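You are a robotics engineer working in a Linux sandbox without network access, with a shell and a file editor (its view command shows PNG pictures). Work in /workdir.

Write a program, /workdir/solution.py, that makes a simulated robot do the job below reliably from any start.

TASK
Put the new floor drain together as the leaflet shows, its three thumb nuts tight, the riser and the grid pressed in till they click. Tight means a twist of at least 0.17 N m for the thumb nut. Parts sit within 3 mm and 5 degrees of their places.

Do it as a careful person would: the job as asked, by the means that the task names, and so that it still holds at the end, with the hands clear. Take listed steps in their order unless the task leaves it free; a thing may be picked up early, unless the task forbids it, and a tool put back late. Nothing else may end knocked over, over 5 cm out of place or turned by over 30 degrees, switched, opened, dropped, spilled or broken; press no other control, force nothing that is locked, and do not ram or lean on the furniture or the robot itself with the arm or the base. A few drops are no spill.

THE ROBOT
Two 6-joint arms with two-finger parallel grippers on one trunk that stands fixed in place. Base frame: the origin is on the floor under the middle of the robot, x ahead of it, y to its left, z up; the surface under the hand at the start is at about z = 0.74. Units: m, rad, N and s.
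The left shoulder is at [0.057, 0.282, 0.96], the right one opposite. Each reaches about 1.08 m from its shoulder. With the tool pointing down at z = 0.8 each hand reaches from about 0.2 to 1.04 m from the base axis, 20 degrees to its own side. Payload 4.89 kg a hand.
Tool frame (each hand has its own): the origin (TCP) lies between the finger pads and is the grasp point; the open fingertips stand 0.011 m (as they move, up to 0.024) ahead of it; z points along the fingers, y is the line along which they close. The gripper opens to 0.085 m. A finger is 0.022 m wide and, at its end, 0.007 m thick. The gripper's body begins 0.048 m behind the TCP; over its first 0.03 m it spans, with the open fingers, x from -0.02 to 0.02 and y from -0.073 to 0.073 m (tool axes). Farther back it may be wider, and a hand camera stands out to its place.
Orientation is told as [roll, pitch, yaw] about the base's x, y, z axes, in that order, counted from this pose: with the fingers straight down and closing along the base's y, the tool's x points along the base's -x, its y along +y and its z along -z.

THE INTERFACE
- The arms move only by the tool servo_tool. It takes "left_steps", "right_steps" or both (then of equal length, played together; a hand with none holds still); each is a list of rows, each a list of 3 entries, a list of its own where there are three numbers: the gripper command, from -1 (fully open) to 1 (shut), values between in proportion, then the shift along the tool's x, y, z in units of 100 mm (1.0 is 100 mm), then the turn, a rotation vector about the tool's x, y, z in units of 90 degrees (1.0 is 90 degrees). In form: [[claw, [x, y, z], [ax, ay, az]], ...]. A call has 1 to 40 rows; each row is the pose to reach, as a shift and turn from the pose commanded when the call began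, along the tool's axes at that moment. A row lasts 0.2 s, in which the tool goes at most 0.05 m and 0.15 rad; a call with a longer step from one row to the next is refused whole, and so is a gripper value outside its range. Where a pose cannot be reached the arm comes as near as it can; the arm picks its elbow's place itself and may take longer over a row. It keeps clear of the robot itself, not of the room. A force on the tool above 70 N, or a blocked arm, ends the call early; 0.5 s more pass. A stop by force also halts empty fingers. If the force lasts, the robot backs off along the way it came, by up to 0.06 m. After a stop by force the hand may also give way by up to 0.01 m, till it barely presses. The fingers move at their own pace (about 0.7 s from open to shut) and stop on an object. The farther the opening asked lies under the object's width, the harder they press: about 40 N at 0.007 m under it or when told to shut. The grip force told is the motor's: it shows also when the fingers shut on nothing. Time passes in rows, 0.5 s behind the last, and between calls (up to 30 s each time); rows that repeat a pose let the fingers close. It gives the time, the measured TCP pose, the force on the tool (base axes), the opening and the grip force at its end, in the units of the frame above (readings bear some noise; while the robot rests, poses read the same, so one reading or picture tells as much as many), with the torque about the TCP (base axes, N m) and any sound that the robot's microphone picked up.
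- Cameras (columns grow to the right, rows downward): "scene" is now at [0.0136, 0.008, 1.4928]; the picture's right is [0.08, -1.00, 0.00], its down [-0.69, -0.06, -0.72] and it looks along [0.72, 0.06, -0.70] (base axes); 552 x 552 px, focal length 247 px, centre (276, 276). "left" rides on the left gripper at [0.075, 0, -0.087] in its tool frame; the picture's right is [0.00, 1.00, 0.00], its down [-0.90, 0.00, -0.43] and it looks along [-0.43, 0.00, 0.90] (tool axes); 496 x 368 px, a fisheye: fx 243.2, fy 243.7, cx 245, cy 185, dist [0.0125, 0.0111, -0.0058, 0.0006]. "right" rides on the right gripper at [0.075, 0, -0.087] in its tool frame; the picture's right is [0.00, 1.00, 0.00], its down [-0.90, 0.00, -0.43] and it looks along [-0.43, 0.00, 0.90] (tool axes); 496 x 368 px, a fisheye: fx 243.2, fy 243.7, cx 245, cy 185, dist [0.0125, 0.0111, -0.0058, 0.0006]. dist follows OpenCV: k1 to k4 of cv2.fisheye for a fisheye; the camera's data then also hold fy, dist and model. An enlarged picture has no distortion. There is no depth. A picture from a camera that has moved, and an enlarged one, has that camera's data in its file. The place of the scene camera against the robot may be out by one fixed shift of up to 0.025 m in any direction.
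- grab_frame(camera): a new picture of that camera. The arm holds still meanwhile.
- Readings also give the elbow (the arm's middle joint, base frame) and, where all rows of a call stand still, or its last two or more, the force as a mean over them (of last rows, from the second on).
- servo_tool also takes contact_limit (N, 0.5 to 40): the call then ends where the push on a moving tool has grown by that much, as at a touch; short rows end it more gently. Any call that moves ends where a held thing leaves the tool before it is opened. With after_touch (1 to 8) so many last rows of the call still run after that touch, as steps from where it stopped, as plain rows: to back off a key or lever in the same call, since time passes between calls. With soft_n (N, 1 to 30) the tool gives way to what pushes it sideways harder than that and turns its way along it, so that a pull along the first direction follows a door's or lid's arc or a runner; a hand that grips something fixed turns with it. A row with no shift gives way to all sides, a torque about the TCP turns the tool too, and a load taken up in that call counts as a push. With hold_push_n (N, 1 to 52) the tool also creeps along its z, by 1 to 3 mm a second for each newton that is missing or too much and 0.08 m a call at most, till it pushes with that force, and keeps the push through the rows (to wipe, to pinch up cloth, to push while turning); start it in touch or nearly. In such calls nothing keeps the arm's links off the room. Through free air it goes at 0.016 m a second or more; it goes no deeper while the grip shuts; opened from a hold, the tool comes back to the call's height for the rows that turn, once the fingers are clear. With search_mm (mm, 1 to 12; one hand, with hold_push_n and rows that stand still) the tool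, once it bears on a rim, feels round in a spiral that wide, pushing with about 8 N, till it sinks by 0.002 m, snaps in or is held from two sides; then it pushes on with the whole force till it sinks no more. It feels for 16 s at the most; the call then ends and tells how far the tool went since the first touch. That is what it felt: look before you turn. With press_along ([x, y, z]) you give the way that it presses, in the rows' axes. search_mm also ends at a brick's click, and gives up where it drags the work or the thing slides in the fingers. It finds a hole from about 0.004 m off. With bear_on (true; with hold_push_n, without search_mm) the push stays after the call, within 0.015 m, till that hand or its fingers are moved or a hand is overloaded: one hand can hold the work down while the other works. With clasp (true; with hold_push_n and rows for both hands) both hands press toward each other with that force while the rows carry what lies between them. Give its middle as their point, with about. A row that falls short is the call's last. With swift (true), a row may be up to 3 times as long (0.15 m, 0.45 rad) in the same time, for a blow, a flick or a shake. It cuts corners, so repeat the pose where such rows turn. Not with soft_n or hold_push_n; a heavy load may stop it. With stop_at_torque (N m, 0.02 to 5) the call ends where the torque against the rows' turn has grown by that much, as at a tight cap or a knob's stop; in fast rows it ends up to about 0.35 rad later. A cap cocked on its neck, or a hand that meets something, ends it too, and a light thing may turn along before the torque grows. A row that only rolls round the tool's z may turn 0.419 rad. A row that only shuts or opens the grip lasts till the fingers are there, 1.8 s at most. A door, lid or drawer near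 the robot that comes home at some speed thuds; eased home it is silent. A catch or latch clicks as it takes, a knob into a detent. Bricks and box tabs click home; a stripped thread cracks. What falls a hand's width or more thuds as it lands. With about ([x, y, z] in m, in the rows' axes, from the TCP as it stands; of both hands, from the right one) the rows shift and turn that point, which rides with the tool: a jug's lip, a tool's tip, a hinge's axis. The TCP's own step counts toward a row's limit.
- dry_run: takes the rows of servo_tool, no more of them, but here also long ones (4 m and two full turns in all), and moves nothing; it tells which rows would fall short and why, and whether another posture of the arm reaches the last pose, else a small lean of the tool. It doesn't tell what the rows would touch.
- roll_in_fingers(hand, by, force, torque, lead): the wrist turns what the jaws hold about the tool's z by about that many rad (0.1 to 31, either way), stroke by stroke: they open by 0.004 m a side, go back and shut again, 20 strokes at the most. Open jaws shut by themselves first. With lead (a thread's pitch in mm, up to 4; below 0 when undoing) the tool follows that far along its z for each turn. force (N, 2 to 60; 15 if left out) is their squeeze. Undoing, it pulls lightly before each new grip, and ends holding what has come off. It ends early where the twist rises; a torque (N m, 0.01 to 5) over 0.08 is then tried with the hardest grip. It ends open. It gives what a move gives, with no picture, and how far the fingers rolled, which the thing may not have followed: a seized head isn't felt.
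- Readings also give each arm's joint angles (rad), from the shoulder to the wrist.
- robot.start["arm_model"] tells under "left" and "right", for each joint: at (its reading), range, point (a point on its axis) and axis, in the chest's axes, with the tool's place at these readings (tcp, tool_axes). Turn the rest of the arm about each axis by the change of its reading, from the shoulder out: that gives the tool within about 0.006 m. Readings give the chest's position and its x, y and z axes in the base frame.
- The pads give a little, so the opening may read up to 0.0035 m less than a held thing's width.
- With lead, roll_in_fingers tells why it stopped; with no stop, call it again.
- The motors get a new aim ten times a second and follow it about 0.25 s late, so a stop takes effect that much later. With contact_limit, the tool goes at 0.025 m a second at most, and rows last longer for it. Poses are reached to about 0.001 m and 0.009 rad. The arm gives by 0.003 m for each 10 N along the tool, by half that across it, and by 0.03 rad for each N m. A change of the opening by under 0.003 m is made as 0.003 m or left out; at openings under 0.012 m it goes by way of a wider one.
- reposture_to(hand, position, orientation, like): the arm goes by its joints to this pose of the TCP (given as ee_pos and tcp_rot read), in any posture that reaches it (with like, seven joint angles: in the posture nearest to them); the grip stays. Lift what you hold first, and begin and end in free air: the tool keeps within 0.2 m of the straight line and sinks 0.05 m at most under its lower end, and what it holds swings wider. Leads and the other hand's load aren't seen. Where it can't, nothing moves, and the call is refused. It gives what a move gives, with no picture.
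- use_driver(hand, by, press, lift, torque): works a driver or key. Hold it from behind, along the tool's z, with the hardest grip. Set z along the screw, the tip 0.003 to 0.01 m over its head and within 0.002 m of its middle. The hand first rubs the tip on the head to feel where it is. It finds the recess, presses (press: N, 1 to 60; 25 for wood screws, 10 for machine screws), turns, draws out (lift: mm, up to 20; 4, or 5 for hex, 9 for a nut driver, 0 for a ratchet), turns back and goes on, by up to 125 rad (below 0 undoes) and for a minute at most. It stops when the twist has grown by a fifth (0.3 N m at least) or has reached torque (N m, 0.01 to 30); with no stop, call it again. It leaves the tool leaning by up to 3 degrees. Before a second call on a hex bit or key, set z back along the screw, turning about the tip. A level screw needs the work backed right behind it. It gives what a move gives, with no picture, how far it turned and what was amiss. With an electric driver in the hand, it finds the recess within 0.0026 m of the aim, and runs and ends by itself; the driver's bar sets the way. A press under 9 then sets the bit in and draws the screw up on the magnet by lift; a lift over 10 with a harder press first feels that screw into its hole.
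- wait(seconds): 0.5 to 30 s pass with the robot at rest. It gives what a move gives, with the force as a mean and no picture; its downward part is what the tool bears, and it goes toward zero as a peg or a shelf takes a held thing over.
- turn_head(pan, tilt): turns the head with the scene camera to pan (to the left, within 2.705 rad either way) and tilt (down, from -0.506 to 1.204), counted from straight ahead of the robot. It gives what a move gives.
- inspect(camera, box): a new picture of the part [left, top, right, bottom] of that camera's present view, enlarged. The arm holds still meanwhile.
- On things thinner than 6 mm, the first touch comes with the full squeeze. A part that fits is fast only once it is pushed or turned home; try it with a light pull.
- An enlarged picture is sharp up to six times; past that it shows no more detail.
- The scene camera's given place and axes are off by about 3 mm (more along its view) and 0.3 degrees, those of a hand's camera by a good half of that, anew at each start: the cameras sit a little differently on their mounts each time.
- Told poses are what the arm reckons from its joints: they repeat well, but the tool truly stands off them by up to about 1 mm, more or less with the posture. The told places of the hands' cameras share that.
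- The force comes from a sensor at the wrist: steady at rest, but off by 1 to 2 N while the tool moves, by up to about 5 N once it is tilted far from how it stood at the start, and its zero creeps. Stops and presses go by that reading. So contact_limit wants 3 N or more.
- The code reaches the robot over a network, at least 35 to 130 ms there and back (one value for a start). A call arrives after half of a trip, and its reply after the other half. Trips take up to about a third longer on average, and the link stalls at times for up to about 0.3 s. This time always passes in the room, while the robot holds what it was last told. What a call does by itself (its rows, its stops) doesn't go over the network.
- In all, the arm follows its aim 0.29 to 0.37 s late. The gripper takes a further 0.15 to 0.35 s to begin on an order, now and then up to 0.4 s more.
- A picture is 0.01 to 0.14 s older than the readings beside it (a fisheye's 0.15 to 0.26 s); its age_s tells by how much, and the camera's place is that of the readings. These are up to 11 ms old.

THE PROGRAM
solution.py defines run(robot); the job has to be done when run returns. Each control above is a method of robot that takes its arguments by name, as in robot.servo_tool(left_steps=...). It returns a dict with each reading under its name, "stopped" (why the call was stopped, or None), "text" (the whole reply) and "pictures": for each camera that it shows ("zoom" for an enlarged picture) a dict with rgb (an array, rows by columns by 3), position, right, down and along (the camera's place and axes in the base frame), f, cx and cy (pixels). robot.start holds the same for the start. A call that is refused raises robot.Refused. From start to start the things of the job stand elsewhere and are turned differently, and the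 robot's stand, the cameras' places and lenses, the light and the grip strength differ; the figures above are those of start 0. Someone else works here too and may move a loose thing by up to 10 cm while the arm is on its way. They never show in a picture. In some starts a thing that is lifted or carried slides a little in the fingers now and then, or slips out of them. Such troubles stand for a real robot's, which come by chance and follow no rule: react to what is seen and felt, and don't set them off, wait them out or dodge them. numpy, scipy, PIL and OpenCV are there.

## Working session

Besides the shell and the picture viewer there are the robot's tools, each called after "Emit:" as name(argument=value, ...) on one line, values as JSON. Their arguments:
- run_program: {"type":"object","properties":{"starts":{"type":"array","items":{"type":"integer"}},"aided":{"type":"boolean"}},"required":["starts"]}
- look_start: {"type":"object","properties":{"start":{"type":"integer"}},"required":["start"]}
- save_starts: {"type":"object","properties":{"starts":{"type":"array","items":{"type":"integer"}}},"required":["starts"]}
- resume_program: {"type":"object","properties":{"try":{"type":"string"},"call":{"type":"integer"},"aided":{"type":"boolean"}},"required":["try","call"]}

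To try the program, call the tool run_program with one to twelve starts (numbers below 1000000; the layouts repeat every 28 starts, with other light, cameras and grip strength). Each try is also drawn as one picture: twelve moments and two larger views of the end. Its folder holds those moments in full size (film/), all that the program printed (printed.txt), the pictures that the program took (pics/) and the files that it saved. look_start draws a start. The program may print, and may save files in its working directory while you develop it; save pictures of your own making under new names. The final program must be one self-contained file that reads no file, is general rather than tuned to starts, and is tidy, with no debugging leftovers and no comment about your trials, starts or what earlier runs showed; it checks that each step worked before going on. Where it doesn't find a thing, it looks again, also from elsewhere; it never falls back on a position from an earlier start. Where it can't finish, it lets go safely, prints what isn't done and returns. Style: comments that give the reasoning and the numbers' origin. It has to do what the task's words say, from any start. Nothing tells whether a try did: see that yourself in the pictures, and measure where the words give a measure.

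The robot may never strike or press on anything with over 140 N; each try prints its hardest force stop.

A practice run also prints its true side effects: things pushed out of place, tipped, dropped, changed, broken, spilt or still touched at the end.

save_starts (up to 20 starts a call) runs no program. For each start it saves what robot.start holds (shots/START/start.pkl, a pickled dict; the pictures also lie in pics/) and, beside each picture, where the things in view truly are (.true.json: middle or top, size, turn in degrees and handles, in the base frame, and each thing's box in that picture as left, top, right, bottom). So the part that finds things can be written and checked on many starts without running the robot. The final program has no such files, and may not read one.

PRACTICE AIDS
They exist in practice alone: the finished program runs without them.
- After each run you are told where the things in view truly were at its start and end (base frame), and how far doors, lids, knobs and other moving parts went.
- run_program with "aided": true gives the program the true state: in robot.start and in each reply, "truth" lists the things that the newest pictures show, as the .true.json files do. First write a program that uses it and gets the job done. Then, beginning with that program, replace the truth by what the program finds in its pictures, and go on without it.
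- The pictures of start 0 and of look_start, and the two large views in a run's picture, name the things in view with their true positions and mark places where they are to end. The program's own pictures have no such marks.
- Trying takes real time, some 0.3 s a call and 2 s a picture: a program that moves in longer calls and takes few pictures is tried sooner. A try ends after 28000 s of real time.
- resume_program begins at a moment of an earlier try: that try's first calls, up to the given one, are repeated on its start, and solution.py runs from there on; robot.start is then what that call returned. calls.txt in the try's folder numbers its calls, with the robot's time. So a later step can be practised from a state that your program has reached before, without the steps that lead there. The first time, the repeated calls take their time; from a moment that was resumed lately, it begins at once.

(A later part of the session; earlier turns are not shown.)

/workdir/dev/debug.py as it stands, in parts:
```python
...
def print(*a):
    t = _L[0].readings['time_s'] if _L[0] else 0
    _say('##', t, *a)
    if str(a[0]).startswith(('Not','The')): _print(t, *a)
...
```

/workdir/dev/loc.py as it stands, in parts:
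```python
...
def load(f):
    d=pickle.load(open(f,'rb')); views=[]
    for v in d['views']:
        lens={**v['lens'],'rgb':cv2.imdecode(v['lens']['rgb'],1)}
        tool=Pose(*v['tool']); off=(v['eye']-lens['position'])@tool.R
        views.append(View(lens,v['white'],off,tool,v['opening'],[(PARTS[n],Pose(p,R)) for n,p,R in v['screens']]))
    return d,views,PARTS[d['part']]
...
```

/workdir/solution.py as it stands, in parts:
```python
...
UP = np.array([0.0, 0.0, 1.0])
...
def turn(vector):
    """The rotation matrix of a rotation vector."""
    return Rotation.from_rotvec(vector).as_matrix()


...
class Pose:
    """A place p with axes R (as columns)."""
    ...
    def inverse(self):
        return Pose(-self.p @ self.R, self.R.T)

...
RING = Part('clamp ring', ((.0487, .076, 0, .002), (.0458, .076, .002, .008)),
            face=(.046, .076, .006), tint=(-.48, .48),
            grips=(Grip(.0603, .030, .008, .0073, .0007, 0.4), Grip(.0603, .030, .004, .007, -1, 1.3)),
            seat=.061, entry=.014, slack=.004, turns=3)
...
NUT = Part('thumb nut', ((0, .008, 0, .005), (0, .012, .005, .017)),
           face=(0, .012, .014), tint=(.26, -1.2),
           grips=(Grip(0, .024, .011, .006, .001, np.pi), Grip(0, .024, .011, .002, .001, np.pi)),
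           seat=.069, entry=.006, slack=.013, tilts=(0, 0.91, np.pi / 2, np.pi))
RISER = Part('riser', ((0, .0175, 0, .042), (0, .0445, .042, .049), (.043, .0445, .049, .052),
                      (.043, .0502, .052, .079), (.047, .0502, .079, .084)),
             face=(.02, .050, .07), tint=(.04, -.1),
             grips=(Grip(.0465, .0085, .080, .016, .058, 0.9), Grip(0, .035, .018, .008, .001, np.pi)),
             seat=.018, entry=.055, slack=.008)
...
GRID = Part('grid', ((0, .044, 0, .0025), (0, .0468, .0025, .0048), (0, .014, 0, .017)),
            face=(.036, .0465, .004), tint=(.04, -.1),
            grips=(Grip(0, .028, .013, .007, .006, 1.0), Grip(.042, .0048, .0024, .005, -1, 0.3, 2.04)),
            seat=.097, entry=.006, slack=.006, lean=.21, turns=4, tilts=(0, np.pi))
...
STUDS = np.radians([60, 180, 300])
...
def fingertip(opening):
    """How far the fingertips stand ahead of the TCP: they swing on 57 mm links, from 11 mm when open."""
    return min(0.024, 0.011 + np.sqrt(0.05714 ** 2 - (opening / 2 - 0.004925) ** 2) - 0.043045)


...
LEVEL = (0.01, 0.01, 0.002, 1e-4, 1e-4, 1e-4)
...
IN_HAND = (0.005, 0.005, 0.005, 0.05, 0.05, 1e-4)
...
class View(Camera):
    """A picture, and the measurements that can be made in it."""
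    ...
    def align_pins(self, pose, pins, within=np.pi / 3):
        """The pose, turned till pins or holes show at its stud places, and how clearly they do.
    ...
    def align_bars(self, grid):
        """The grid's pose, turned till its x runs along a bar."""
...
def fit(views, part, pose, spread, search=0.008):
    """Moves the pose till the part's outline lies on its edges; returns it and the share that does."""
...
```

Emit:
run_program(starts=[5012,5013,5014,5015,5016,5017,5018,5019,5020,5021,5022,5023])

```text
start 5012: the program ran to its end; ended at 761 s after 391 calls; force stops 0; side effects: none; picture: runs/062_start5012/film.png
truly, at the start (base frame, m): drain pot middle [0.772, 0.075, 0.777], turned -168.0 degrees; trap cup middle [0.828, 0.248, 0.762], turned 159.0 degrees; flange seal middle [0.84, -0.139, 0.754], turned -82.0 degrees; clamp ring middle [0.698, 0.415, 0.756], turned -105.0 degrees; hair sieve middle [0.935, 0.151, 0.754], turned 8.0 degrees; thumb nut middle [0.957, 0.347, 0.748], turned 156.0 degrees; thumb nut middle [0.742, 0.253, 0.748], turned 103.0 degrees; thumb nut middle [0.603, 0.079, 0.748], turned 147.0 degrees; drain riser middle [0.684, -0.116, 0.782], turned 87.0 degrees; drain grid middle [0.696, -0.251, 0.748], turned 94.0 degrees; ring rest middle [0.698, 0.415, 0.746], turned -105.0 degrees; seal rest middle [0.84, -0.139, 0.746], turned -82.0 degrees
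truly, at the end (base frame, m): drain pot middle [0.776, 0.075, 0.777], turned -175.0 degrees; trap cup middle [0.775, 0.086, 0.766], turned 136.0 degrees; clamp ring middle [0.775, 0.086, 0.805], turned -174.0 degrees; hair sieve middle [0.776, 0.086, 0.82], turned 3.0 degrees; thumb nut middle [0.834, 0.059, 0.817], turned -91.0 degrees; thumb nut middle [0.769, 0.15, 0.817], turned -134.0 degrees; thumb nut middle [0.723, 0.049, 0.817], turned -74.0 degrees; drain riser middle [0.775, 0.086, 0.8], turned 104.0 degrees; drain grid middle [0.775, 0.086, 0.846], turned 95.0 degrees; ring rest middle [0.698, 0.415, 0.746], turned -105.0 degrees
A thumb nut is tight, at 0.28 N m.
A thumb nut is tight, at 0.31 N m.
A thumb nut is tight, at 0.27 N m.
The riser has clicked in.
The grid has clicked in.
The drain is put together.

start 5013: the program ran to its end; ended at 1128 s after 584 calls; force stops 0; side effects: none; picture: runs/062_start5013/film.png
truly, at the start (base frame, m): drain pot middle [0.863, 0.062, 0.777], turned -90.0 degrees; trap cup middle [1.04, 0.004, 0.762], turned -44.0 degrees; flange seal middle [0.928, -0.163, 0.754], turned -97.0 degrees; clamp ring middle [0.902, 0.372, 0.756], turned -64.0 degrees; hair sieve middle [1.078, 0.265, 0.754], turned -14.0 degrees; thumb nut middle [0.942, 0.175, 0.748], turned -96.0 degrees; thumb nut middle [0.808, 0.199, 0.748], turned 2.0 degrees; thumb nut middle [0.722, 0.132, 0.748], turned -173.0 degrees; drain riser middle [0.759, -0.166, 0.782], turned 114.0 degrees; drain grid middle [0.86, -0.368, 0.748], turned 120.0 degrees; ring rest middle [0.902, 0.372, 0.746], turned -64.0 degrees; seal rest middle [0.928, -0.163, 0.746], turned -97.0 degrees
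truly, at the end (base frame, m): drain pot middle [0.8, 0.085, 0.777], turned -150.0 degrees; trap cup middle [0.794, 0.095, 0.766], turned -15.0 degrees; clamp ring middle [0.795, 0.095, 0.805], turned -150.0 degrees; hair sieve middle [0.794, 0.095, 0.82], turned -55.0 degrees; thumb nut middle [0.762, 0.04, 0.817], turned -67.0 degrees; thumb nut middle [0.859, 0.095, 0.817], turned -60.0 degrees; thumb nut middle [0.763, 0.151, 0.817], turned -103.0 degrees; drain riser middle [0.795, 0.095, 0.8], turned 133.0 degrees; drain grid middle [0.795, 0.095, 0.846], turned -154.0 degrees; ring rest middle [0.902, 0.372, 0.746], turned -64.0 degrees
Looking afresh: the thumb nut slipped out of the fingers.
A thumb nut is tight, at 0.33 N m.
A thumb nut is tight, at 0.28 N m.
A thumb nut is tight, at 0.26 N m.
The riser has clicked in.
Looking afresh: the fingers missed the grid.
Looking afresh: the grid slipped out of the fingers.
The grid has clicked in.
The drain is put together.

start 5014: the program ran to its end; ended at 750 s after 397 calls; force stops 0; side effects: none; picture: runs/062_start5014/film.png
truly, at the start (base frame, m): drain pot middle [0.74, -0.019, 0.777], turned -102.0 degrees; trap cup middle [0.917, -0.099, 0.762], turned -80.0 degrees; flange seal middle [0.871, -0.232, 0.754], turned -77.0 degrees; clamp ring middle [0.71, 0.256, 0.756], turned -95.0 degrees; hair sieve middle [1.018, 0.203, 0.754], turned 79.0 degrees; thumb nut middle [0.629, 0.113, 0.748], turned 129.0 degrees; thumb nut middle [0.665, -0.169, 0.748], turned 80.0 degrees; thumb nut middle [0.835, 0.144, 0.748], turned -4.0 degrees; drain riser middle [0.677, -0.27, 0.782], turned -157.0 degrees; drain grid middle [0.68, -0.467, 0.748], turned -91.0 degrees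; ring rest middle [0.71, 0.256, 0.746], turned -95.0 degrees
truly, at the end (base frame, m): drain pot middle [0.773, -0.021, 0.777], turned -136.0 degrees; trap cup middle [0.765, -0.013, 0.766], turned -112.0 degrees; flange seal middle [0.765, -0.013, 0.798], turned -52.0 degrees; clamp ring middle [0.765, -0.013, 0.805], turned -135.0 degrees; hair sieve middle [0.765, -0.012, 0.82], turned 74.0 degrees; thumb nut middle [0.72, 0.033, 0.817], turned -97.0 degrees; thumb nut middle [0.748, -0.074, 0.817], turned -156.0 degrees; thumb nut middle [0.827, 0.003, 0.817], turned 100.0 degrees; drain riser middle [0.765, -0.013, 0.8], turned -117.0 degrees; drain grid middle [0.765, -0.013, 0.846], turned -46.0 degrees; ring rest middle [0.71, 0.257, 0.746], turned -95.0 degrees
A thumb nut is tight, at 0.26 N m.
A thumb nut is tight, at 0.29 N m.
A thumb nut is tight, at 0.29 N m.
The riser has clicked in.
The grid has clicked in.
The drain is put together.

start 5015: the program ran to its end; ended at 815 s after 425 calls; force stops 0; side effects: none; picture: runs/062_start5015/film.png
truly, at the start (base frame, m): drain pot middle [0.817, -0.049, 0.777], turned -84.0 degrees; trap cup middle [0.665, -0.041, 0.762], turned -137.0 degrees; flange seal middle [0.848, -0.21, 0.754], turned -90.0 degrees; clamp ring middle [0.736, 0.313, 0.756], turned -73.0 degrees; hair sieve middle [0.863, 0.103, 0.754], turned -1.0 degrees; thumb nut middle [0.638, 0.092, 0.748], turned 70.0 degrees; thumb nut middle [0.875, 0.222, 0.748], turned -177.0 degrees; thumb nut middle [0.689, -0.158, 0.748], turned 54.0 degrees; drain riser middle [0.692, -0.262, 0.782], turned -30.0 degrees; drain grid middle [0.857, -0.46, 0.748], turned 173.0 degrees; seal rest middle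 [0.848, -0.21, 0.746], turned -90.0 degrees; ring rest middle [0.736, 0.313, 0.746], turned -73.0 degrees
truly, at the end (base frame, m): drain pot middle [0.82, -0.052, 0.777], turned -86.0 degrees; trap cup middle [0.809, -0.053, 0.766], turned -152.0 degrees; clamp ring middle [0.809, -0.053, 0.805], turned -86.0 degrees; hair sieve middle [0.809, -0.052, 0.82], turned -6.0 degrees; thumb nut middle [0.837, 0.005, 0.817], turned 163.0 degrees; thumb nut middle [0.845, -0.106, 0.817], turned -79.0 degrees; thumb nut middle [0.745, -0.058, 0.817], turned -132.0 degrees; drain riser middle [0.809, -0.053, 0.8], turned -49.0 degrees; drain grid middle [0.809, -0.053, 0.846], turned -176.0 degrees; ring rest middle [0.736, 0.313, 0.746], turned -73.0 degrees; seal rest middle [0.848, -0.21, 0.746], turned -90.0 degrees
Looking afresh: the thumb nut slipped out of the fingers.
A thumb nut is tight, at 0.28 N m.
A thumb nut is tight, at 0.28 N m.
A thumb nut is tight, at 0.26 N m.
The riser has clicked in.
The grid has clicked in.
The drain is put together.

start 5016: the program ran to its end; ended at 726 s after 384 calls; force stops 0; side effects: none; picture: runs/062_start5016/film.png
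truly, at the start (base frame, m): drain pot middle [0.769, -0.06, 0.777], turned -90.0 degrees; trap cup middle [0.62, -0.099, 0.762], turned -9.0 degrees; flange seal middle [0.858, -0.304, 0.754], turned -63.0 degrees; clamp ring middle [0.838, 0.232, 0.756], turned -90.0 degrees; hair sieve middle [0.922, -0.061, 0.754], turned -101.0 degrees; thumb nut middle [0.685, 0.072, 0.748], turned 156.0 degrees; thumb nut middle [0.625, -0.167, 0.748], turned 101.0 degrees; thumb nut middle [0.646, 0.005, 0.748], turned -21.0 degrees; drain riser middle [0.679, -0.272, 0.782], turned -127.0 degrees; drain grid middle [0.672, -0.461, 0.748], turned 147.0 degrees; ring rest middle [0.838, 0.232, 0.746], turned -90.0 degrees
truly, at the end (base frame, m): drain pot middle [0.769, -0.059, 0.777], turned -94.0 degrees; trap cup middle [0.758, -0.058, 0.766], turned 16.0 degrees; flange seal middle [0.758, -0.058, 0.798], turned -57.0 degrees; clamp ring middle [0.758, -0.058, 0.805], turned -94.0 degrees; hair sieve middle [0.758, -0.057, 0.82], turned -115.0 degrees; thumb nut middle [0.794, -0.005, 0.817], turned -95.0 degrees; thumb nut middle [0.786, -0.116, 0.817], turned -146.0 degrees; thumb nut middle [0.694, -0.053, 0.817], turned 106.0 degrees; drain riser middle [0.758, -0.058, 0.8], turned -150.0 degrees; drain grid middle [0.758, -0.058, 0.846], turned 176.0 degrees; seal rest middle [0.858, -0.305, 0.746], turned -63.0 degrees; ring rest middle [0.838, 0.232, 0.746], turned -90.0 degrees
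A thumb nut is tight, at 0.26 N m.
A thumb nut is tight, at 0.28 N m.
A thumb nut is tight, at 0.31 N m.
The riser has clicked in.
The grid has clicked in.
The drain is put together.

start 5017: the program ran to its end; ended at 863 s after 448 calls; force stops 0; side effects: none; picture: runs/062_start5017/film.png
truly, at the start (base frame, m): drain pot middle [0.856, 0.016, 0.777], turned -99.0 degrees; trap cup middle [0.73, 0.193, 0.762], turned -118.0 degrees; flange seal middle [0.887, -0.174, 0.754], turned -98.0 degrees; clamp ring middle [0.741, 0.347, 0.756], turned -88.0 degrees; hair sieve middle [0.879, 0.306, 0.754], turned -4.0 degrees; thumb nut middle [0.613, 0.299, 0.748], turned -27.0 degrees; thumb nut middle [0.65, 0.202, 0.748], turned -32.0 degrees; thumb nut middle [0.689, -0.004, 0.748], turned 19.0 degrees; drain riser middle [0.697, -0.29, 0.782], turned 85.0 degrees; drain grid middle [0.678, -0.137, 0.748], turned 81.0 degrees; ring rest middle [0.741, 0.347, 0.746], turned -88.0 degrees; seal rest middle [0.887, -0.174, 0.746], turned -98.0 degrees
truly, at the end (base frame, m): drain pot middle [0.847, 0.015, 0.777], turned -104.0 degrees; trap cup middle [0.837, 0.018, 0.766], turned -123.0 degrees; flange seal middle [0.835, 0.018, 0.798], turned -123.0 degrees; clamp ring middle [0.836, 0.018, 0.805], turned -104.0 degrees; hair sieve middle [0.837, 0.018, 0.82], turned -18.0 degrees; thumb nut middle [0.854, -0.044, 0.817], turned -84.0 degrees; thumb nut middle [0.881, 0.063, 0.817], turned 58.0 degrees; thumb nut middle [0.774, 0.033, 0.817], turned 157.0 degrees; drain riser middle [0.836, 0.018, 0.8], turned 71.0 degrees; drain grid middle [0.836, 0.018, 0.846], turned 76.0 degrees; ring rest middle [0.74, 0.349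, 0.746], turned -89.0 degrees
Looking afresh: the clamp ring slipped out of the fingers.
A thumb nut is tight, at 0.29 N m.
A thumb nut is tight, at 0.32 N m.
A thumb nut is tight, at 0.31 N m.
The riser has clicked in.
The grid has clicked in.
The drain is put together.

start 5018: the program ran to its end; ended at 748 s after 399 calls; force stops 0; side effects: none; picture: runs/062_start5018/film.png
truly, at the start (base frame, m): drain pot middle [0.793, 0.091, 0.777], turned 86.0 degrees; trap cup middle [0.701, 0.256, 0.762], turned -44.0 degrees; flange seal middle [0.884, -0.123, 0.754], turned -71.0 degrees; clamp ring middle [0.706, 0.4, 0.756], turned -94.0 degrees; hair sieve middle [0.915, 0.267, 0.754], turned 57.0 degrees; thumb nut middle [0.827, 0.291, 0.748], turned -12.0 degrees; thumb nut middle [0.954, 0.174, 0.748], turned -142.0 degrees; thumb nut middle [0.609, 0.145, 0.748], turned -156.0 degrees; drain riser middle [0.698, -0.15, 0.782], turned 21.0 degrees; drain grid middle [0.695, -0.304, 0.748], turned 159.0 degrees; ring rest middle [0.706, 0.4, 0.746], turned -94.0 degrees; seal rest middle [0.884, -0.123, 0.746], turned -71.0 degrees
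truly, at the end (base frame, m): drain pot middle [0.764, 0.089, 0.777], turned 55.0 degrees; trap cup middle [0.774, 0.083, 0.766], turned -79.0 degrees; clamp ring middle [0.774, 0.082, 0.805], turned 176.0 degrees; hair sieve middle [0.773, 0.082, 0.82], turned 41.0 degrees; thumb nut middle [0.779, 0.146, 0.817], turned 54.0 degrees; thumb nut middle [0.826, 0.046, 0.817], turned -121.0 degrees; thumb nut middle [0.716, 0.056, 0.817], turned -60.0 degrees; drain riser middle [0.774, 0.082, 0.8], turned 26.0 degrees; drain grid middle [0.774, 0.082, 0.846], turned 145.0 degrees; ring rest middle [0.706, 0.4, 0.746], turned -94.0 degrees
A thumb nut is tight, at 0.28 N m.
A thumb nut is tight, at 0.31 N m.
A thumb nut is tight, at 0.29 N m.
The riser has clicked in.
The grid has clicked in.
The drain is put together.

start 5019: the program ran to its end; ended at 792 s after 418 calls; force stops 0; side effects: none; picture: runs/062_start5019/film.png
truly, at the start (base frame, m): drain pot middle [0.833, -0.098, 0.777], turned -84.0 degrees; trap cup middle [0.674, -0.035, 0.762], turned 23.0 degrees; flange seal middle [0.874, -0.272, 0.754], turned -98.0 degrees; clamp ring middle [0.738, 0.269, 0.756], turned -88.0 degrees; hair sieve middle [0.934, 0.13, 0.754], turned 76.0 degrees; thumb nut middle [0.674, -0.24, 0.748], turned 48.0 degrees; thumb nut middle [0.723, 0.056, 0.748], turned -39.0 degrees; drain riser middle [0.965, -0.429, 0.782], turned 137.0 degrees; drain grid middle [0.747, -0.479, 0.748], turned -14.0 degrees; ring rest middle [0.738, 0.269, 0.746], turned -88.0 degrees
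truly, at the end (base frame, m): drain pot middle [0.818, -0.081, 0.777], turned -83.0 degrees; trap cup middle [0.807, -0.083, 0.766], turned 20.0 degrees; flange seal middle [0.807, -0.083, 0.798], turned -102.0 degrees; clamp ring middle [0.807, -0.083, 0.805], turned -84.0 degrees; hair sieve middle [0.807, -0.082, 0.82], turned 63.0 degrees; thumb nut middle [0.744, -0.09, 0.817], turned -154.0 degrees; thumb nut middle [0.832, -0.024, 0.817], turned 61.0 degrees; thumb nut middle [0.845, -0.134, 0.817], turned -41.0 degrees; drain riser middle [0.807, -0.083, 0.8], turned 172.0 degrees; drain grid middle [0.807, -0.083, 0.846], turned 7.0 degrees; ring rest middle [0.738, 0.269, 0.746], turned -88.0 degrees; seal rest middle [0.874, -0.271, 0.746], turned -98.0 degrees
A thumb nut is tight, at 0.31 N m.
A thumb nut is tight, at 0.27 N m.
A thumb nut is tight, at 0.29 N m.
The riser has clicked in.
The grid has clicked in.
The drain is put together.

start 5020: the program ran to its end; ended at 857 s after 434 calls; force stops 0; side effects: none; picture: runs/062_start5020/film.png
truly, at the start (base frame, m): drain pot middle [0.81, -0.091, 0.777], turned -90.0 degrees; trap cup middle [1.042, 0.132, 0.762], turned -101.0 degrees; flange seal middle [0.903, -0.307, 0.754], turned -87.0 degrees; clamp ring middle [0.776, 0.218, 0.756], turned -58.0 degrees; hair sieve middle [0.982, -0.055, 0.754], turned -32.0 degrees; thumb nut middle [0.672, -0.148, 0.748], turned -163.0 degrees; thumb nut middle [0.882, 0.031, 0.748], turned 149.0 degrees; thumb nut middle [0.798, 0.051, 0.748], turned -6.0 degrees; drain riser middle [0.747, -0.284, 0.782], turned -10.0 degrees; drain grid middle [0.802, -0.45, 0.748], turned -33.0 degrees; ring rest middle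 [0.776, 0.218, 0.746], turned -58.0 degrees
truly, at the end (base frame, m): drain pot middle [0.811, -0.097, 0.777], turned -96.0 degrees; trap cup middle [0.801, -0.096, 0.766], turned -146.0 degrees; flange seal middle [0.8, -0.097, 0.798], turned -81.0 degrees; clamp ring middle [0.8, -0.096, 0.805], turned 24.0 degrees; hair sieve middle [0.801, -0.096, 0.82], turned -102.0 degrees; thumb nut middle [0.737, -0.09, 0.817], turned -32.0 degrees; thumb nut middle [0.827, -0.154, 0.817], turned 137.0 degrees; thumb nut middle [0.838, -0.044, 0.817], turned 72.0 degrees; drain riser middle [0.8, -0.096, 0.8], turned -36.0 degrees; drain grid middle [0.8, -0.096, 0.846], turned -5.0 degrees; ring rest middle [0.776, 0.218, 0.746], turned -58.0 degrees; seal rest middle [0.903, -0.307, 0.746], turned -87.0 degrees
A thumb nut is tight, at 0.29 N m.
A thumb nut is tight, at 0.30 N m.
A thumb nut is tight, at 0.29 N m.
The riser has clicked in.
The grid has clicked in.
The drain is put together.

start 5021: the program ran to its end; ended at 788 s after 403 calls; force stops 0; side effects: none; picture: runs/062_start5021/film.png
truly, at the start (base frame, m): drain pot middle [0.764, 0.026, 0.777], turned -175.0 degrees; trap cup middle [0.914, 0.086, 0.762], turned 9.0 degrees; flange seal middle [0.858, -0.255, 0.754], turned -110.0 degrees; clamp ring middle [0.674, 0.28, 0.756], turned -82.0 degrees; hair sieve middle [0.945, 0.234, 0.754], turned -63.0 degrees; thumb nut middle [0.639, 0.127, 0.748], turned 162.0 degrees; thumb nut middle [0.651, -0.118, 0.748], turned 101.0 degrees; thumb nut middle [0.708, -0.121, 0.748], turned 8.0 degrees; drain riser middle [0.702, -0.212, 0.782], turned -1.0 degrees; drain grid middle [0.75, -0.474, 0.748], turned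 67.0 degrees; ring rest middle [0.674, 0.28, 0.746], turned -82.0 degrees; seal rest middle [0.858, -0.255, 0.746], turned -110.0 degrees
truly, at the end (base frame, m): drain pot middle [0.763, 0.023, 0.777], turned -179.0 degrees; trap cup middle [0.763, 0.035, 0.766], turned 15.0 degrees; flange seal middle [0.763, 0.034, 0.798], turned -90.0 degrees; clamp ring middle [0.762, 0.035, 0.805], turned -60.0 degrees; hair sieve middle [0.763, 0.034, 0.82], turned -82.0 degrees; thumb nut middle [0.762, 0.099, 0.817], turned -75.0 degrees; thumb nut middle [0.818, 0.004, 0.817], turned -147.0 degrees; thumb nut middle [0.707, 0.002, 0.817], turned 163.0 degrees; drain riser middle [0.762, 0.035, 0.8], turned 9.0 degrees; drain grid middle [0.762, 0.035, 0.846], turned 91.0 degrees; ring rest middle [0.674, 0.28, 0.746], turned -82.0 degrees; seal rest middle [0.858, -0.256, 0.746], turned -110.0 degrees
A thumb nut is tight, at 0.28 N m.
A thumb nut is tight, at 0.31 N m.
A thumb nut is tight, at 0.28 N m.
The riser has clicked in.
The grid has clicked in.
The drain is put together.

start 5022: the program ran to its end; ended at 776 s after 421 calls; force stops 0; side effects: none; picture: runs/062_start5022/film.png
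truly, at the start (base frame, m): drain pot middle [0.864, 0.024, 0.777], turned -106.0 degrees; trap cup middle [1.025, 0.047, 0.762], turned -126.0 degrees; flange seal middle [0.926, -0.192, 0.754], turned -70.0 degrees; clamp ring middle [0.833, 0.353, 0.756], turned -111.0 degrees; hair sieve middle [0.803, 0.186, 0.754], turned -167.0 degrees; thumb nut middle [0.691, 0.194, 0.748], turned -78.0 degrees; thumb nut middle [0.721, -0.005, 0.748], turned 46.0 degrees; thumb nut middle [0.785, -0.209, 0.748], turned 95.0 degrees; drain riser middle [0.958, -0.412, 0.782], turned -131.0 degrees; drain grid middle [0.773, -0.363, 0.748], turned 18.0 degrees
truly, at the end (base frame, m): drain pot middle [0.845, 0.018, 0.777], turned -112.0 degrees; trap cup middle [0.835, 0.023, 0.766], turned -112.0 degrees; flange seal middle [0.835, 0.022, 0.798], turned -103.0 degrees; clamp ring middle [0.834, 0.022, 0.805], turned -111.0 degrees; hair sieve middle [0.835, 0.022, 0.82], turned 171.0 degrees; thumb nut middle [0.885, 0.062, 0.817], turned 19.0 degrees; thumb nut middle [0.775, 0.046, 0.817], turned -84.0 degrees; thumb nut middle [0.844, -0.041, 0.817], turned -140.0 degrees; drain riser middle [0.834, 0.022, 0.8], turned -143.0 degrees; drain grid middle [0.834, 0.022, 0.846], turned 68.0 degrees; ring rest middle [0.833, 0.353, 0.746], turned -111.0 degrees
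A thumb nut is tight, at 0.27 N m.
A thumb nut is tight, at 0.29 N m.
A thumb nut is tight, at 0.27 N m.
The riser has clicked in.
The grid has clicked in.
The drain is put together.

start 5023: the program ran to its end; ended at 742 s after 384 calls; force stops 0; side effects: none; picture: runs/062_start5023/film.png
truly, at the start (base frame, m): drain pot middle [0.745, 0.033, 0.777], turned -92.0 degrees; trap cup middle [0.713, 0.156, 0.762], turned -92.0 degrees; flange seal middle [0.89, -0.156, 0.754], turned -128.0 degrees; clamp ring middle [0.764, 0.299, 0.756], turned -100.0 degrees; hair sieve middle [0.927, 0.122, 0.754], turned 60.0 degrees; thumb nut middle [0.608, -0.113, 0.748], turned -174.0 degrees; thumb nut middle [0.62, -0.019, 0.748], turned 90.0 degrees; thumb nut middle [0.717, -0.16, 0.748], turned -134.0 degrees; drain riser middle [0.691, -0.29, 0.782], turned 7.0 degrees; drain grid middle [0.856, -0.405, 0.748], turned 65.0 degrees; ring rest middle [0.764, 0.299, 0.746], turned -100.0 degrees
truly, at the end (base frame, m): drain pot middle [0.752, 0.035, 0.777], turned -101.0 degrees; trap cup middle [0.741, 0.037, 0.766], turned -42.0 degrees; flange seal middle [0.742, 0.037, 0.798], turned -149.0 degrees; clamp ring middle [0.741, 0.037, 0.805], turned -100.0 degrees; hair sieve middle [0.741, 0.037, 0.82], turned 59.0 degrees; thumb nut middle [0.782, 0.086, 0.817], turned -60.0 degrees; thumb nut middle [0.678, 0.049, 0.817], turned -153.0 degrees; thumb nut middle [0.762, -0.023, 0.817], turned -23.0 degrees; drain riser middle [0.741, 0.037, 0.8], turned 86.0 degrees; drain grid middle [0.741, 0.037, 0.846], turned 79.0 degrees; ring rest middle [0.764, 0.299, 0.746], turned -100.0 degrees
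A thumb nut is tight, at 0.27 N m.
A thumb nut is tight, at 0.30 N m.
A thumb nut is tight, at 0.36 N m.
The riser has clicked in.
The grid has clicked in.
The drain is put together.
```

View /workdir/runs/062_start5013/film.png

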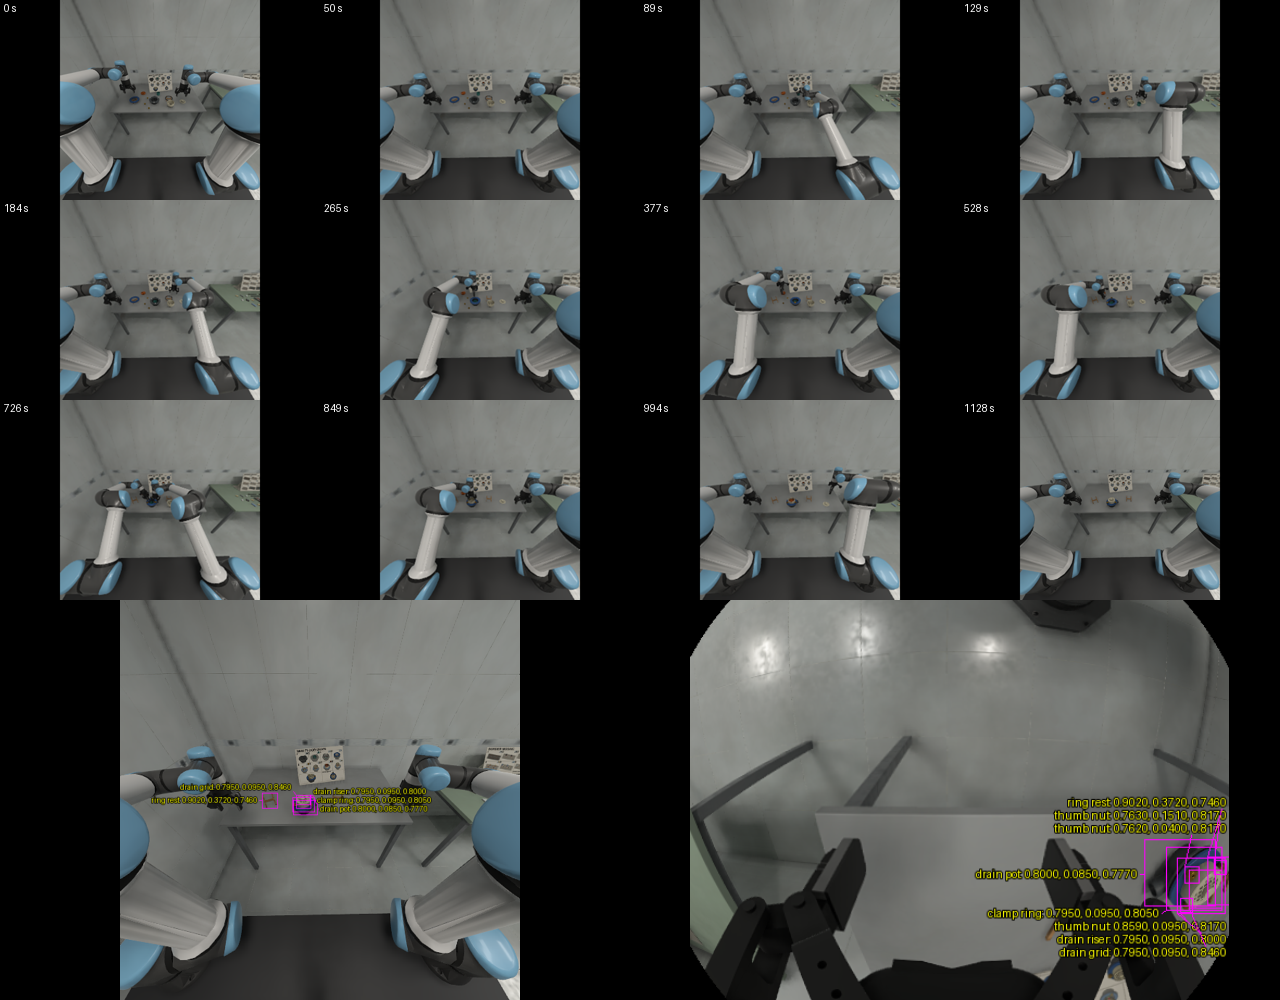

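```bash
cd /workdir && ls runs/062_start5013/pics | grep -v json | tail -24 | tr '\n' ' '; echo; tail -30 runs/062_start5013/calls.txt | tr '\n' ';'; echo; grep -n "def align" -A32 src/p2_vision.py | sed -n 1,120p
```

```text
560_left.png 562_left.png 563_right.png 565_right.png 568_zoom.png 571_zoom.png 573_zoom.png 575_zoom.png 579_zoom.png 581_zoom.png 583_zoom.png 595_left.png 597_left.png 598_right.png 600_right.png 603_zoom.png 607_zoom.png 609_zoom.png 611_zoom.png 614_zoom.png 616_zoom.png 618_zoom.png 630_zoom.png 631_zoom.png 
555 1070.2 s servo_tool;556 1070.2 s inspect;557 1075.3 s servo_tool;558 1077.0 s servo_tool;559 1077.0 s inspect;560 1080.5 s servo_tool;561 1080.6 s inspect;562 1091.2 s servo_tool;563 1091.2 s inspect;564 1098.3 s servo_tool;565 1099.3 s wait;566 1101.2 s servo_tool;567 1102.6 s servo_tool;568 1104.6 s servo_tool;569 1106.5 s servo_tool;570 1107.5 s servo_tool;571 1108.3 s servo_tool;572 1109.6 s servo_tool;573 1110.9 s servo_tool;574 1110.9 s inspect;575 1111.2 s inspect;576 1114.4 s servo_tool;577 1115.6 s servo_tool;578 1116.7 s wait;579 1118.2 s servo_tool;580 1119.8 s servo_tool;581 1121.9 s servo_tool;582 1122.8 s servo_tool;583 1123.6 s servo_tool;584 1127.7 s servo_tool;
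248:    def align_pins(self, pose, pins, within=np.pi / 3):
249-        """The pose, turned till pins or holes show at its stud places, and how clearly they do.
250-
251-        Each pin is the angle of its stud place, the height of its top, its radius and its length.
252-        """
253-        angles = np.arange(-within, within, 0.0035)  # steps of 0.2 mm on the studs' circle
254-        strength = sum(self.pin_strength(pose.outward(STUD_CIRCLE * heading(angles + stud) + top * UP), pose, *size)
255-                       for stud, top, *size in pins)
256-        strength = gaussian_filter1d(strength, 1.5, mode='nearest')
257-        return pose.spun(angles[strength.argmax()]), strength.max() - np.median(strength)
258-
259:    def align_holes(self, ring):
260-        """The clamp ring's pose, turned till its stud places lie on its 7 mm holes."""
261-        return self.align_pins(ring, [(stud, RING.height, 0.0035, 0) for stud in STUDS])[0]
262-
263:    def align_bars(self, grid):
264-        """The grid's pose, turned till its x runs along a bar."""
265-        def straightness(angle):
266-            """Summed along the bars, their edges add up, while those of rim, fingers and shadows smear out."""
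267-            points = grid.spun(angle).outward(np.dstack([x, y, np.full_like(x, 0.0048)]))
268-            light, shown = cv2.GaussianBlur(self.sample(self.light, points), (0, 0), 1), zone & self.shows(points)
269-            return sum(np.sum(np.sum(np.tanh(np.gradient(light, axis=across) / 0.03) * shown, 1 - across) ** 2)
270-                       for across in (0, 1))
271-
272-        x, y = np.meshgrid(*[np.arange(-0.035, 0.035, 0.0005)] * 2)
273-        zone = np.abs(np.hypot(x, y) - 0.027) < 0.007  # the bars show between the knob and the rim
274-        rough = max(np.radians(np.arange(-45, 45, 2)), key=straightness)
275-        return grid.spun(max(rough + np.radians(np.arange(-2, 2, 0.25)), key=straightness))
276-
277:    def align(self, part, pose):
278-        """The pose, turned the right way round if that matters for the part."""
279-        return self.align_holes(pose) if part is RING else self.align_bars(pose) if part is GRID else pose
280-
281-    def outlet_edges(self, pot, covering):
282-        """How sharp an edge there is (0 to 1) at each point in sight of the outlet's outline; shadows have none."""
283-        points, out, _ = outline(OUTLET, pot * OUTLET_PLACE, self.eye)
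284-        camera = Camera(self.lens, self.place, self.tool, self.opening, covering)
285-        shown = camera.shows(points + 0.002 * out) & camera.shows(points - 0.002 * out)
286-        light = self.sample(self.light, points[:, None] + np.linspace(-0.004, 0.004, 17)[:, None] * out[:, None])[shown]
287-        sharp = 2 * (light[:, 3:-1] - light[:, 1:-3]) - (light[:, 4:] - light[:, :-4])
288-        return np.minimum(np.abs(sharp).max(1) / 0.25, 1)
289-
290-
291-def fit(views, part, pose, spread, search=0.008):
292-    """Moves the pose till the part's outline lies on its edges; returns it and the share that does."""
293-    prior, moved = 1 / np.array(spread) ** 2, np.zeros(6)
294-    for narrowing in (1, 1, 0.5, 0.25, 0.12, 0):  # the search closes in, down to four pixels
295-        rows, hidden = zip(*(view.edges(part, pose, search * narrowing) for view in views))
296-        rows, hidden = np.vstack(rows), sum(hidden)
297-        if len(rows) < max(12, 0.25 * hidden):
298-            return pose, 0.0
299-        slope, (found, trust, width, pixel) = rows[:, :6], rows[:, 6:].T
300-        step = np.zeros(6)
301-        for share in (1, 0.5, 0.3, 0.2, 0.15, 0.15):  # edges that disagree with the rest lose their weight
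302-            scale = np.maximum(share * width, pixel)
303-            weight = trust / (1 + ((found - slope @ step) / scale) ** 2) ** 2 / (3 * scale) ** 2
304-            weighted = slope.T * weight
305-            step = np.linalg.solve(weighted @ slope + np.diag(prior), weighted @ found - prior * moved)
306-        moved += step
307-        pose = Pose(pose.p + step[:3], turn(step[3:]) @ pose.R)
308-    if part in (POT, SEAL) and not all(view.is_grey(part, pose) for view in views):
309-        return pose, 0.0
```

```bash
cd /workdir && python - <<'E'
import cv2, numpy as np
d='runs/062_start5013/pics/'
ims=[cv2.resize(cv2.imread(d+f'{n}_zoom.png'),(420,420)) for n in (609,611,614,616,618,630,631)]
ims.append(np.zeros_like(ims[0]))
cv2.imwrite('pics/g5013.jpg',np.vstack([np.hstack(ims[:4]),np.hstack(ims[4:])]))
E
sed -n 528,556p runs/062_start5013/calls.txt | tr '\n' ';'
```

```text
528 1010.0 s servo_tool;529 1010.0 s inspect;530 1016.8 s servo_tool;531 1017.9 s wait;532 1019.7 s servo_tool;533 1021.8 s servo_tool;534 1023.6 s servo_tool;535 1025.2 s servo_tool;536 1026.3 s servo_tool;537 1027.5 s servo_tool;538 1030.8 s servo_tool;539 1033.3 s servo_tool;540 1036.6 s servo_tool;541 1036.7 s grab_frame;542 1038.0 s servo_tool;543 1038.0 s grab_frame;544 1038.1 s grab_frame;545 1039.4 s servo_tool;546 1039.4 s grab_frame;547 1042.3 s servo_tool;548 1045.8 s servo_tool;549 1045.8 s inspect;550 1050.9 s servo_tool;551 1052.6 s servo_tool;552 1052.6 s inspect;553 1056.1 s servo_tool;554 1056.2 s inspect;555 1070.2 s servo_tool;556 1070.2 s inspect;
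```

View /workdir/pics/g5013.jpg

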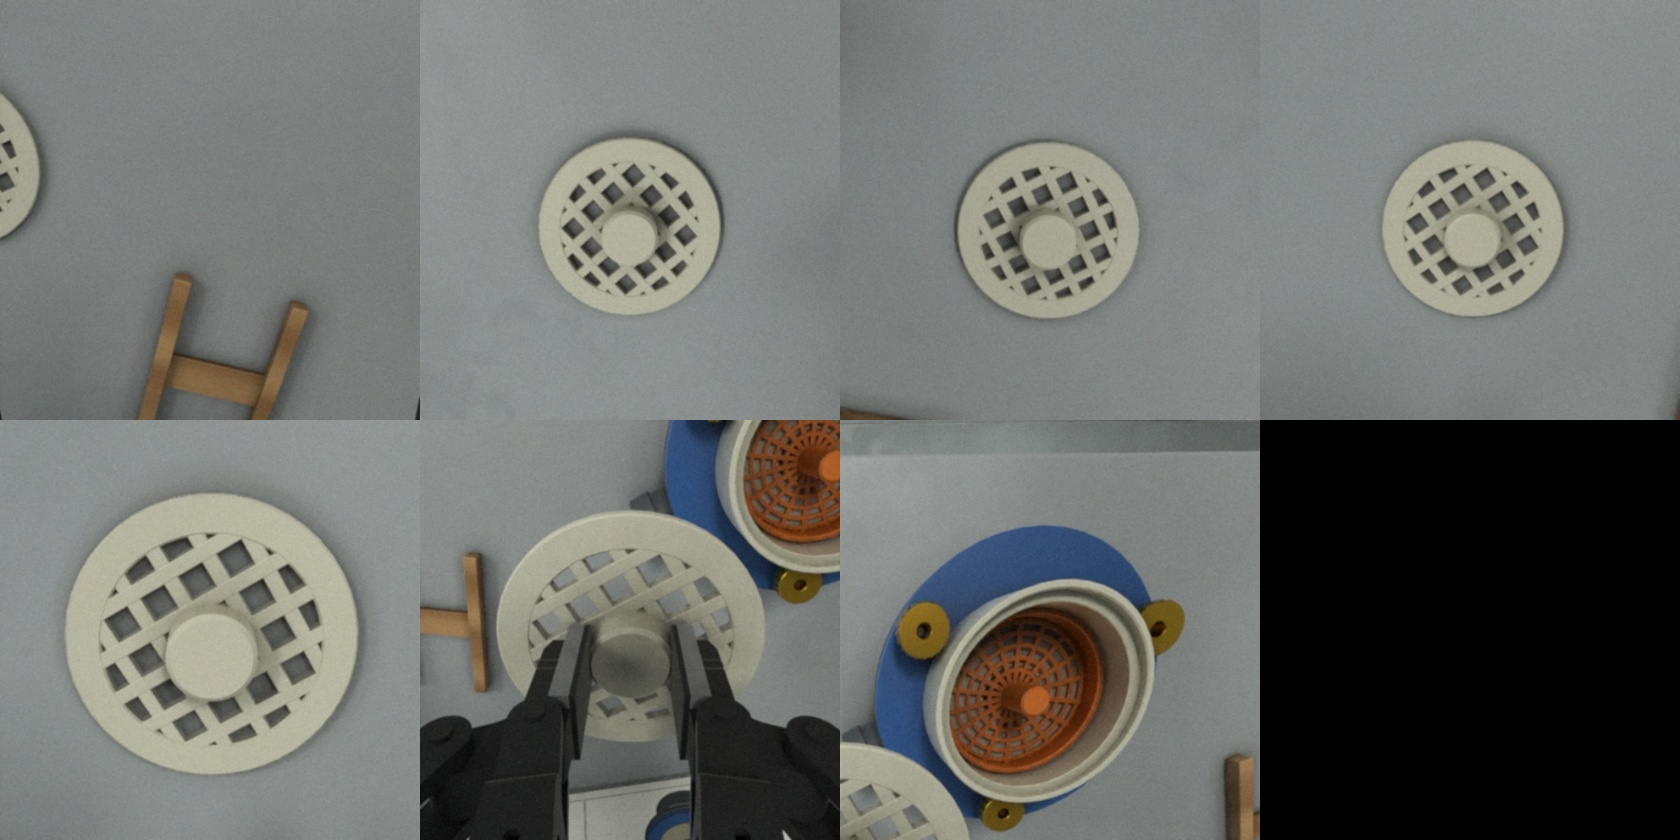

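```bash
cd /workdir && cat runs/062_start5013/pics/630_zoom.json; echo; ls runs/062_start5013/pics | grep -v png | tail -4; ls runs/062_start5013; sed -n 1,110p src/p2_vision.py
```

```text
{"position": [0.768, 0.0012, 1.0183], "right": [0.012, 0.9999, -0.0002], "down": [0.9023, -0.0108, 0.431], "along": [0.431, -0.0054, -0.9024], "f": 444.9, "cx": 252.8, "cy": 201.4, "age_s": 0.187}
616_zoom.json
618_zoom.json
630_zoom.json
631_zoom.json
calls.txt
film
film.png
pics
printed.txt
solution.py


# ---------------------------------------------------------------- Seeing

# How far a fit may stray from the pose it starts at: along x, y, z (m) and about them (rad).
ON_TABLE = (0.01, 0.01, 1e-4, 1e-4, 1e-4, 1e-4)
LEVEL = (0.01, 0.01, 0.002, 1e-4, 1e-4, 1e-4)
ANY_HEIGHT = (0.01, 0.01, 0.01, 1e-4, 1e-4, 1e-4)
IN_HAND = (0.005, 0.005, 0.005, 0.05, 0.05, 1e-4)
ANY_HEADING = (0.01, 0.01, 0.005, 1e-4, 1e-4, 0.4)
ANY_WAY = (0.01, 0.01, 0.01, 0.4, 0.4, 0.4)
GOOD_FIT = 0.5  # the share of an outline that has to lie on edges; a true fit has 0.6 to 1


def covers(part, pose, eye, points, reach=np.inf):
    """Which rays from the eye through the points meet the part, within reach times their length."""
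    start = pose.inward(eye)
    way = pose.inward(points) - start
    rise = np.where(np.abs(way[..., 2]) < 1e-9, 1e-9, way[..., 2])
    nearest = -(way[..., :2] @ start[:2]) / np.maximum((way[..., :2] ** 2).sum(-1), 1e-12)

    def radius(t):
        return np.linalg.norm(start[:2] + t[..., None] * way[..., :2], axis=-1)

    hit = np.zeros(points.shape[:-1], bool)
    for inner, outer, low, high in part.tubes:
        first, last = np.sort([(low - start[2]) / rise, (high - start[2]) / rise], axis=0)
        first, last = np.maximum(first, 0), np.minimum(last, reach)
        hit |= ((first <= last) & (radius(np.clip(nearest, first, last)) <= outer)
                & (np.maximum(radius(first), radius(last)) >= inner))
    return hit


def outline(part, pose, eye):
    """Points of the part's silhouette, with the directions out of it and along it."""
    angles = around(120)
    circles = [(r, h) for inner, outer, low, high in part.tubes for r in (inner, outer) if r
               for h in np.linspace(low, high, 2 + int((high - low) / 0.005))]
    points = pose.outward(np.vstack([r * heading(angles) + h * UP for r, h in circles]))
    along = np.tile(heading(angles + np.pi / 2), (len(circles), 1)) @ pose.R.T
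    across = unit(np.cross(points - eye, along))
    before, behind = (covers(part, pose, eye, points + s * across) for s in (-5e-5, 5e-5))
    edge = before != behind
    out = across * np.where(before, 1, -1)[:, None]
    if part is NUT:  # brass that faces down mirrors what it stands on, and shows no colour
        edge &= out[:, 2] > -0.12
    return points[edge], out[edge], along[edge]


class Camera:
    """Where things fall in a hand camera's picture, and what stands before them."""

    def __init__(self, lens, place, tool, opening, screens):
        self.lens, self.place, self.tool, self.opening = lens, place, tool, opening
        self.eye = place.p
        self.screens = list(screens)  # parts that may hide something, with their poses

    def pixels(self, points):
        lens = self.lens
        x, y, z = np.moveaxis(self.place.inward(points), -1, 0)
        if lens.get('model') == 'fisheye':
            off_axis = np.maximum(np.hypot(x, y), 1e-9)
            angle = np.arctan2(off_axis, z)
            scale = angle * np.polyval([*lens['dist'][::-1], 1], angle ** 2) / off_axis
        else:
            scale = 1 / np.maximum(z, 1e-6)
        return lens['cx'] + lens['f'] * x * scale, lens['cy'] + lens.get('fy', lens['f']) * y * scale

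    def shows(self, points):
        """Which points are in the picture, and hidden neither by the hand nor by a screen."""
        u, v = self.pixels(points)
        rows, columns = self.lens['rgb'].shape[:2]
        shown = (u > 2) & (u < columns - 2) & (v > 2) & (v < rows - 2)
        shown &= unit(points - self.eye) @ self.place.z > 0.5  # the fisheye is black past 60 degrees
        # Each ray is tested where it crosses five slices of the gripper: its given sizes, and 2 mm to spare.
        eye, ends, tip = self.tool.inward(self.eye), self.tool.inward(points), fingertip(self.opening)
        for x in (0.02, 0.012, 0.004, -0.004, -0.012):
            share = (eye[0] - x) / np.maximum(eye[0] - ends[..., 0], 1e-6)
            side = np.abs(eye[1] + share * (ends[..., 1] - eye[1])) - self.opening / 2
            back = tip - (eye[2] + share * (ends[..., 2] - eye[2]))
            finger = (x < 0.02) & (back > -0.002) & (side > -0.002) & (side < np.where(back < 0.016, 0.010, 0.017))
            knuckle = ((back > 0.036) & (side < np.minimum(back - 0.012, 0.075 - self.opening / 2))
                       & ((side > -0.002 - (back - 0.036) * self.opening / 0.1) | (back > tip + 0.045)))
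            shown &= ~((share < 1.02) & (finger | knuckle))
        for part, pose in self.screens:
            shown &= ~covers(part, pose, self.eye, points, 0.99)
        return shown


class View(Camera):
    """A picture, and the measurements that can be made in it."""

    def __init__(self, picture, white, offset, tool, opening, screens=()):
        axes = np.transpose([picture['right'], picture['down'], picture['along']])
        super().__init__(picture, Pose(picture['position'] + tool.R @ offset, axes), tool, opening, screens)
        # In logarithms against the table's colour, the light's strength and cast drop out. The blur takes
        # out the grain, and the added 2 % keeps the noise in black from counting as colour.
        colours = cv2.GaussianBlur(picture['rgb'].astype(np.float32), (0, 0), 0.7)
        self.logs = np.log(colours / np.float32(white) + 0.02)
        self.light = self.logs.mean(2)
        self.tint = self.logs[..., [0, 2]] - self.logs[..., [1]]
        self.glare = np.clip((colours[..., :2].min(2) - 240) / 12, 0, 1)  # red and green nearly at 255
        self.likenesses = {}

    def sample(self, image, points):
        u, v = (np.float32(c - 0.5).reshape(len(points), -1) for c in self.pixels(points))
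        values = cv2.remap(image, u, v, cv2.INTER_LINEAR, borderMode=cv2.BORDER_REPLICATE)
        return values.reshape(points.shape[:-1] + image.shape[2:])

    def span(self, length, height=0.0):
```

```bash
cd /workdir && cat > dev/g5013.py <<'E'
import json, cv2, numpy as np, sys
sys.path.insert(0,'/workdir')
import solution as S
from solution import *
d='runs/062_start5013/pics/'
def view(n, opening, screens=()):
    p=json.load(open(d+f'{n}_zoom.json')); p['rgb']=cv2.imread(d+f'{n}_zoom.png')[...,::-1]
    p={k:(np.array(v) if isinstance(v,list) else v) for k,v in p.items()}
    cam=Pose(p['position'], np.transpose([p['right'],p['down'],p['along']]))
    mount=Pose([.075,0,-.087], np.transpose([[0,1,0],[-.9023,0,-.431],[-.431,0,.9023]]))
    tool=cam*mount.inverse()
    white=np.median(cv2.imread(d+'614_zoom.png')[:80,:,::-1],(0,1))
    return View(p,white,np.zeros(3),tool,opening,screens)
def at(v,u,w,z):
    l=v.lens; h,wd=l['rgb'].shape[:2]
    ray=v.place.R@np.array([(u*wd/420-l['cx'])/l['f'],(w*h/420-l['cy'])/l['f'],1]); return v.eye+ray*(z-v.eye[2])/ray[2]
for n,(u,w) in {611:(210,226),614:(208,229),616:(213,228),618:(211,212)}.items():
    v=view(n,.085); p=at(v,u,w,.745); pose,q=fit([v],GRID,Pose([*p[:2],.74]),LEVEL,.008)
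    print(n, pose.p.round(4), round(q,2), 'bars', np.degrees(v.align_bars(pose).yaw)%90, 'tool yaw', np.degrees(v.tool.yaw)%90)
v=view(630,.027); print('tool',v.tool.p, np.degrees(v.tool.yaw)%90)
pose,q=fit([v],GRID,Pose(v.tool.p-[0,0,fingertip(.028)+.006]),IN_HAND,.006)
print(pose.p.round(4),q,np.degrees(pose.tilt),'bars',np.degrees(v.align_bars(pose).yaw)%90)
grid=pose
pot=Pose([.795,.095,.74],turn(np.radians(-150)*UP))
v=view(631,.027,[(RISER,pot+RISER.seat*UP),(GRID,grid)])
ring,q=fit([v],RING,pot+RING.seat*UP,LEVEL,.006); print(ring.p,q)
pot=ring+-RING.seat*UP
t,k=v.align_pins(pot,[(s,NUT.seat+NUT.height,NUT.radius,0) for s in STUDS]); print('pot yaw',np.degrees(t.yaw),k)
E
python dev/g5013.py; ls runs/062_start5013/film | head -30
```

```text
611 [ 0.8111 -0.3188  0.7404] 1.0 bars 30.75000000000007 tool yaw 79.42811739129493
614 [ 0.8141 -0.3223  0.7404] 1.0 bars 30.750000000000004 tool yaw 4.407001061028154
616 [ 0.8107 -0.3223  0.7403] 1.0 bars 30.75000000000003 tool yaw 87.25858870263957
618 [ 0.811  -0.3222  0.7407] 1.0 bars 30.750000000000096 tool yaw 0.48398194826796725
tool [8.42992972e-01 2.75649060e-04 9.31297070e-01] 89.30828038303221
[ 0.8423 -0.001   0.9022] 0.8729281767955801 0.603649797723101 bars 28.997356345753047
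[0.79352867 0.09369325 0.8004772 ] 0.5866641010884774
pot yaw 179.67921378777703 1.7132938
00_0s.png
01_50s.png
02_89s.png
03_129s.png
04_184s.png
05_265s.png
06_377s.png
07_528s.png
08_726s.png
09_849s.png
10_994s.png
11_1128s.png
```

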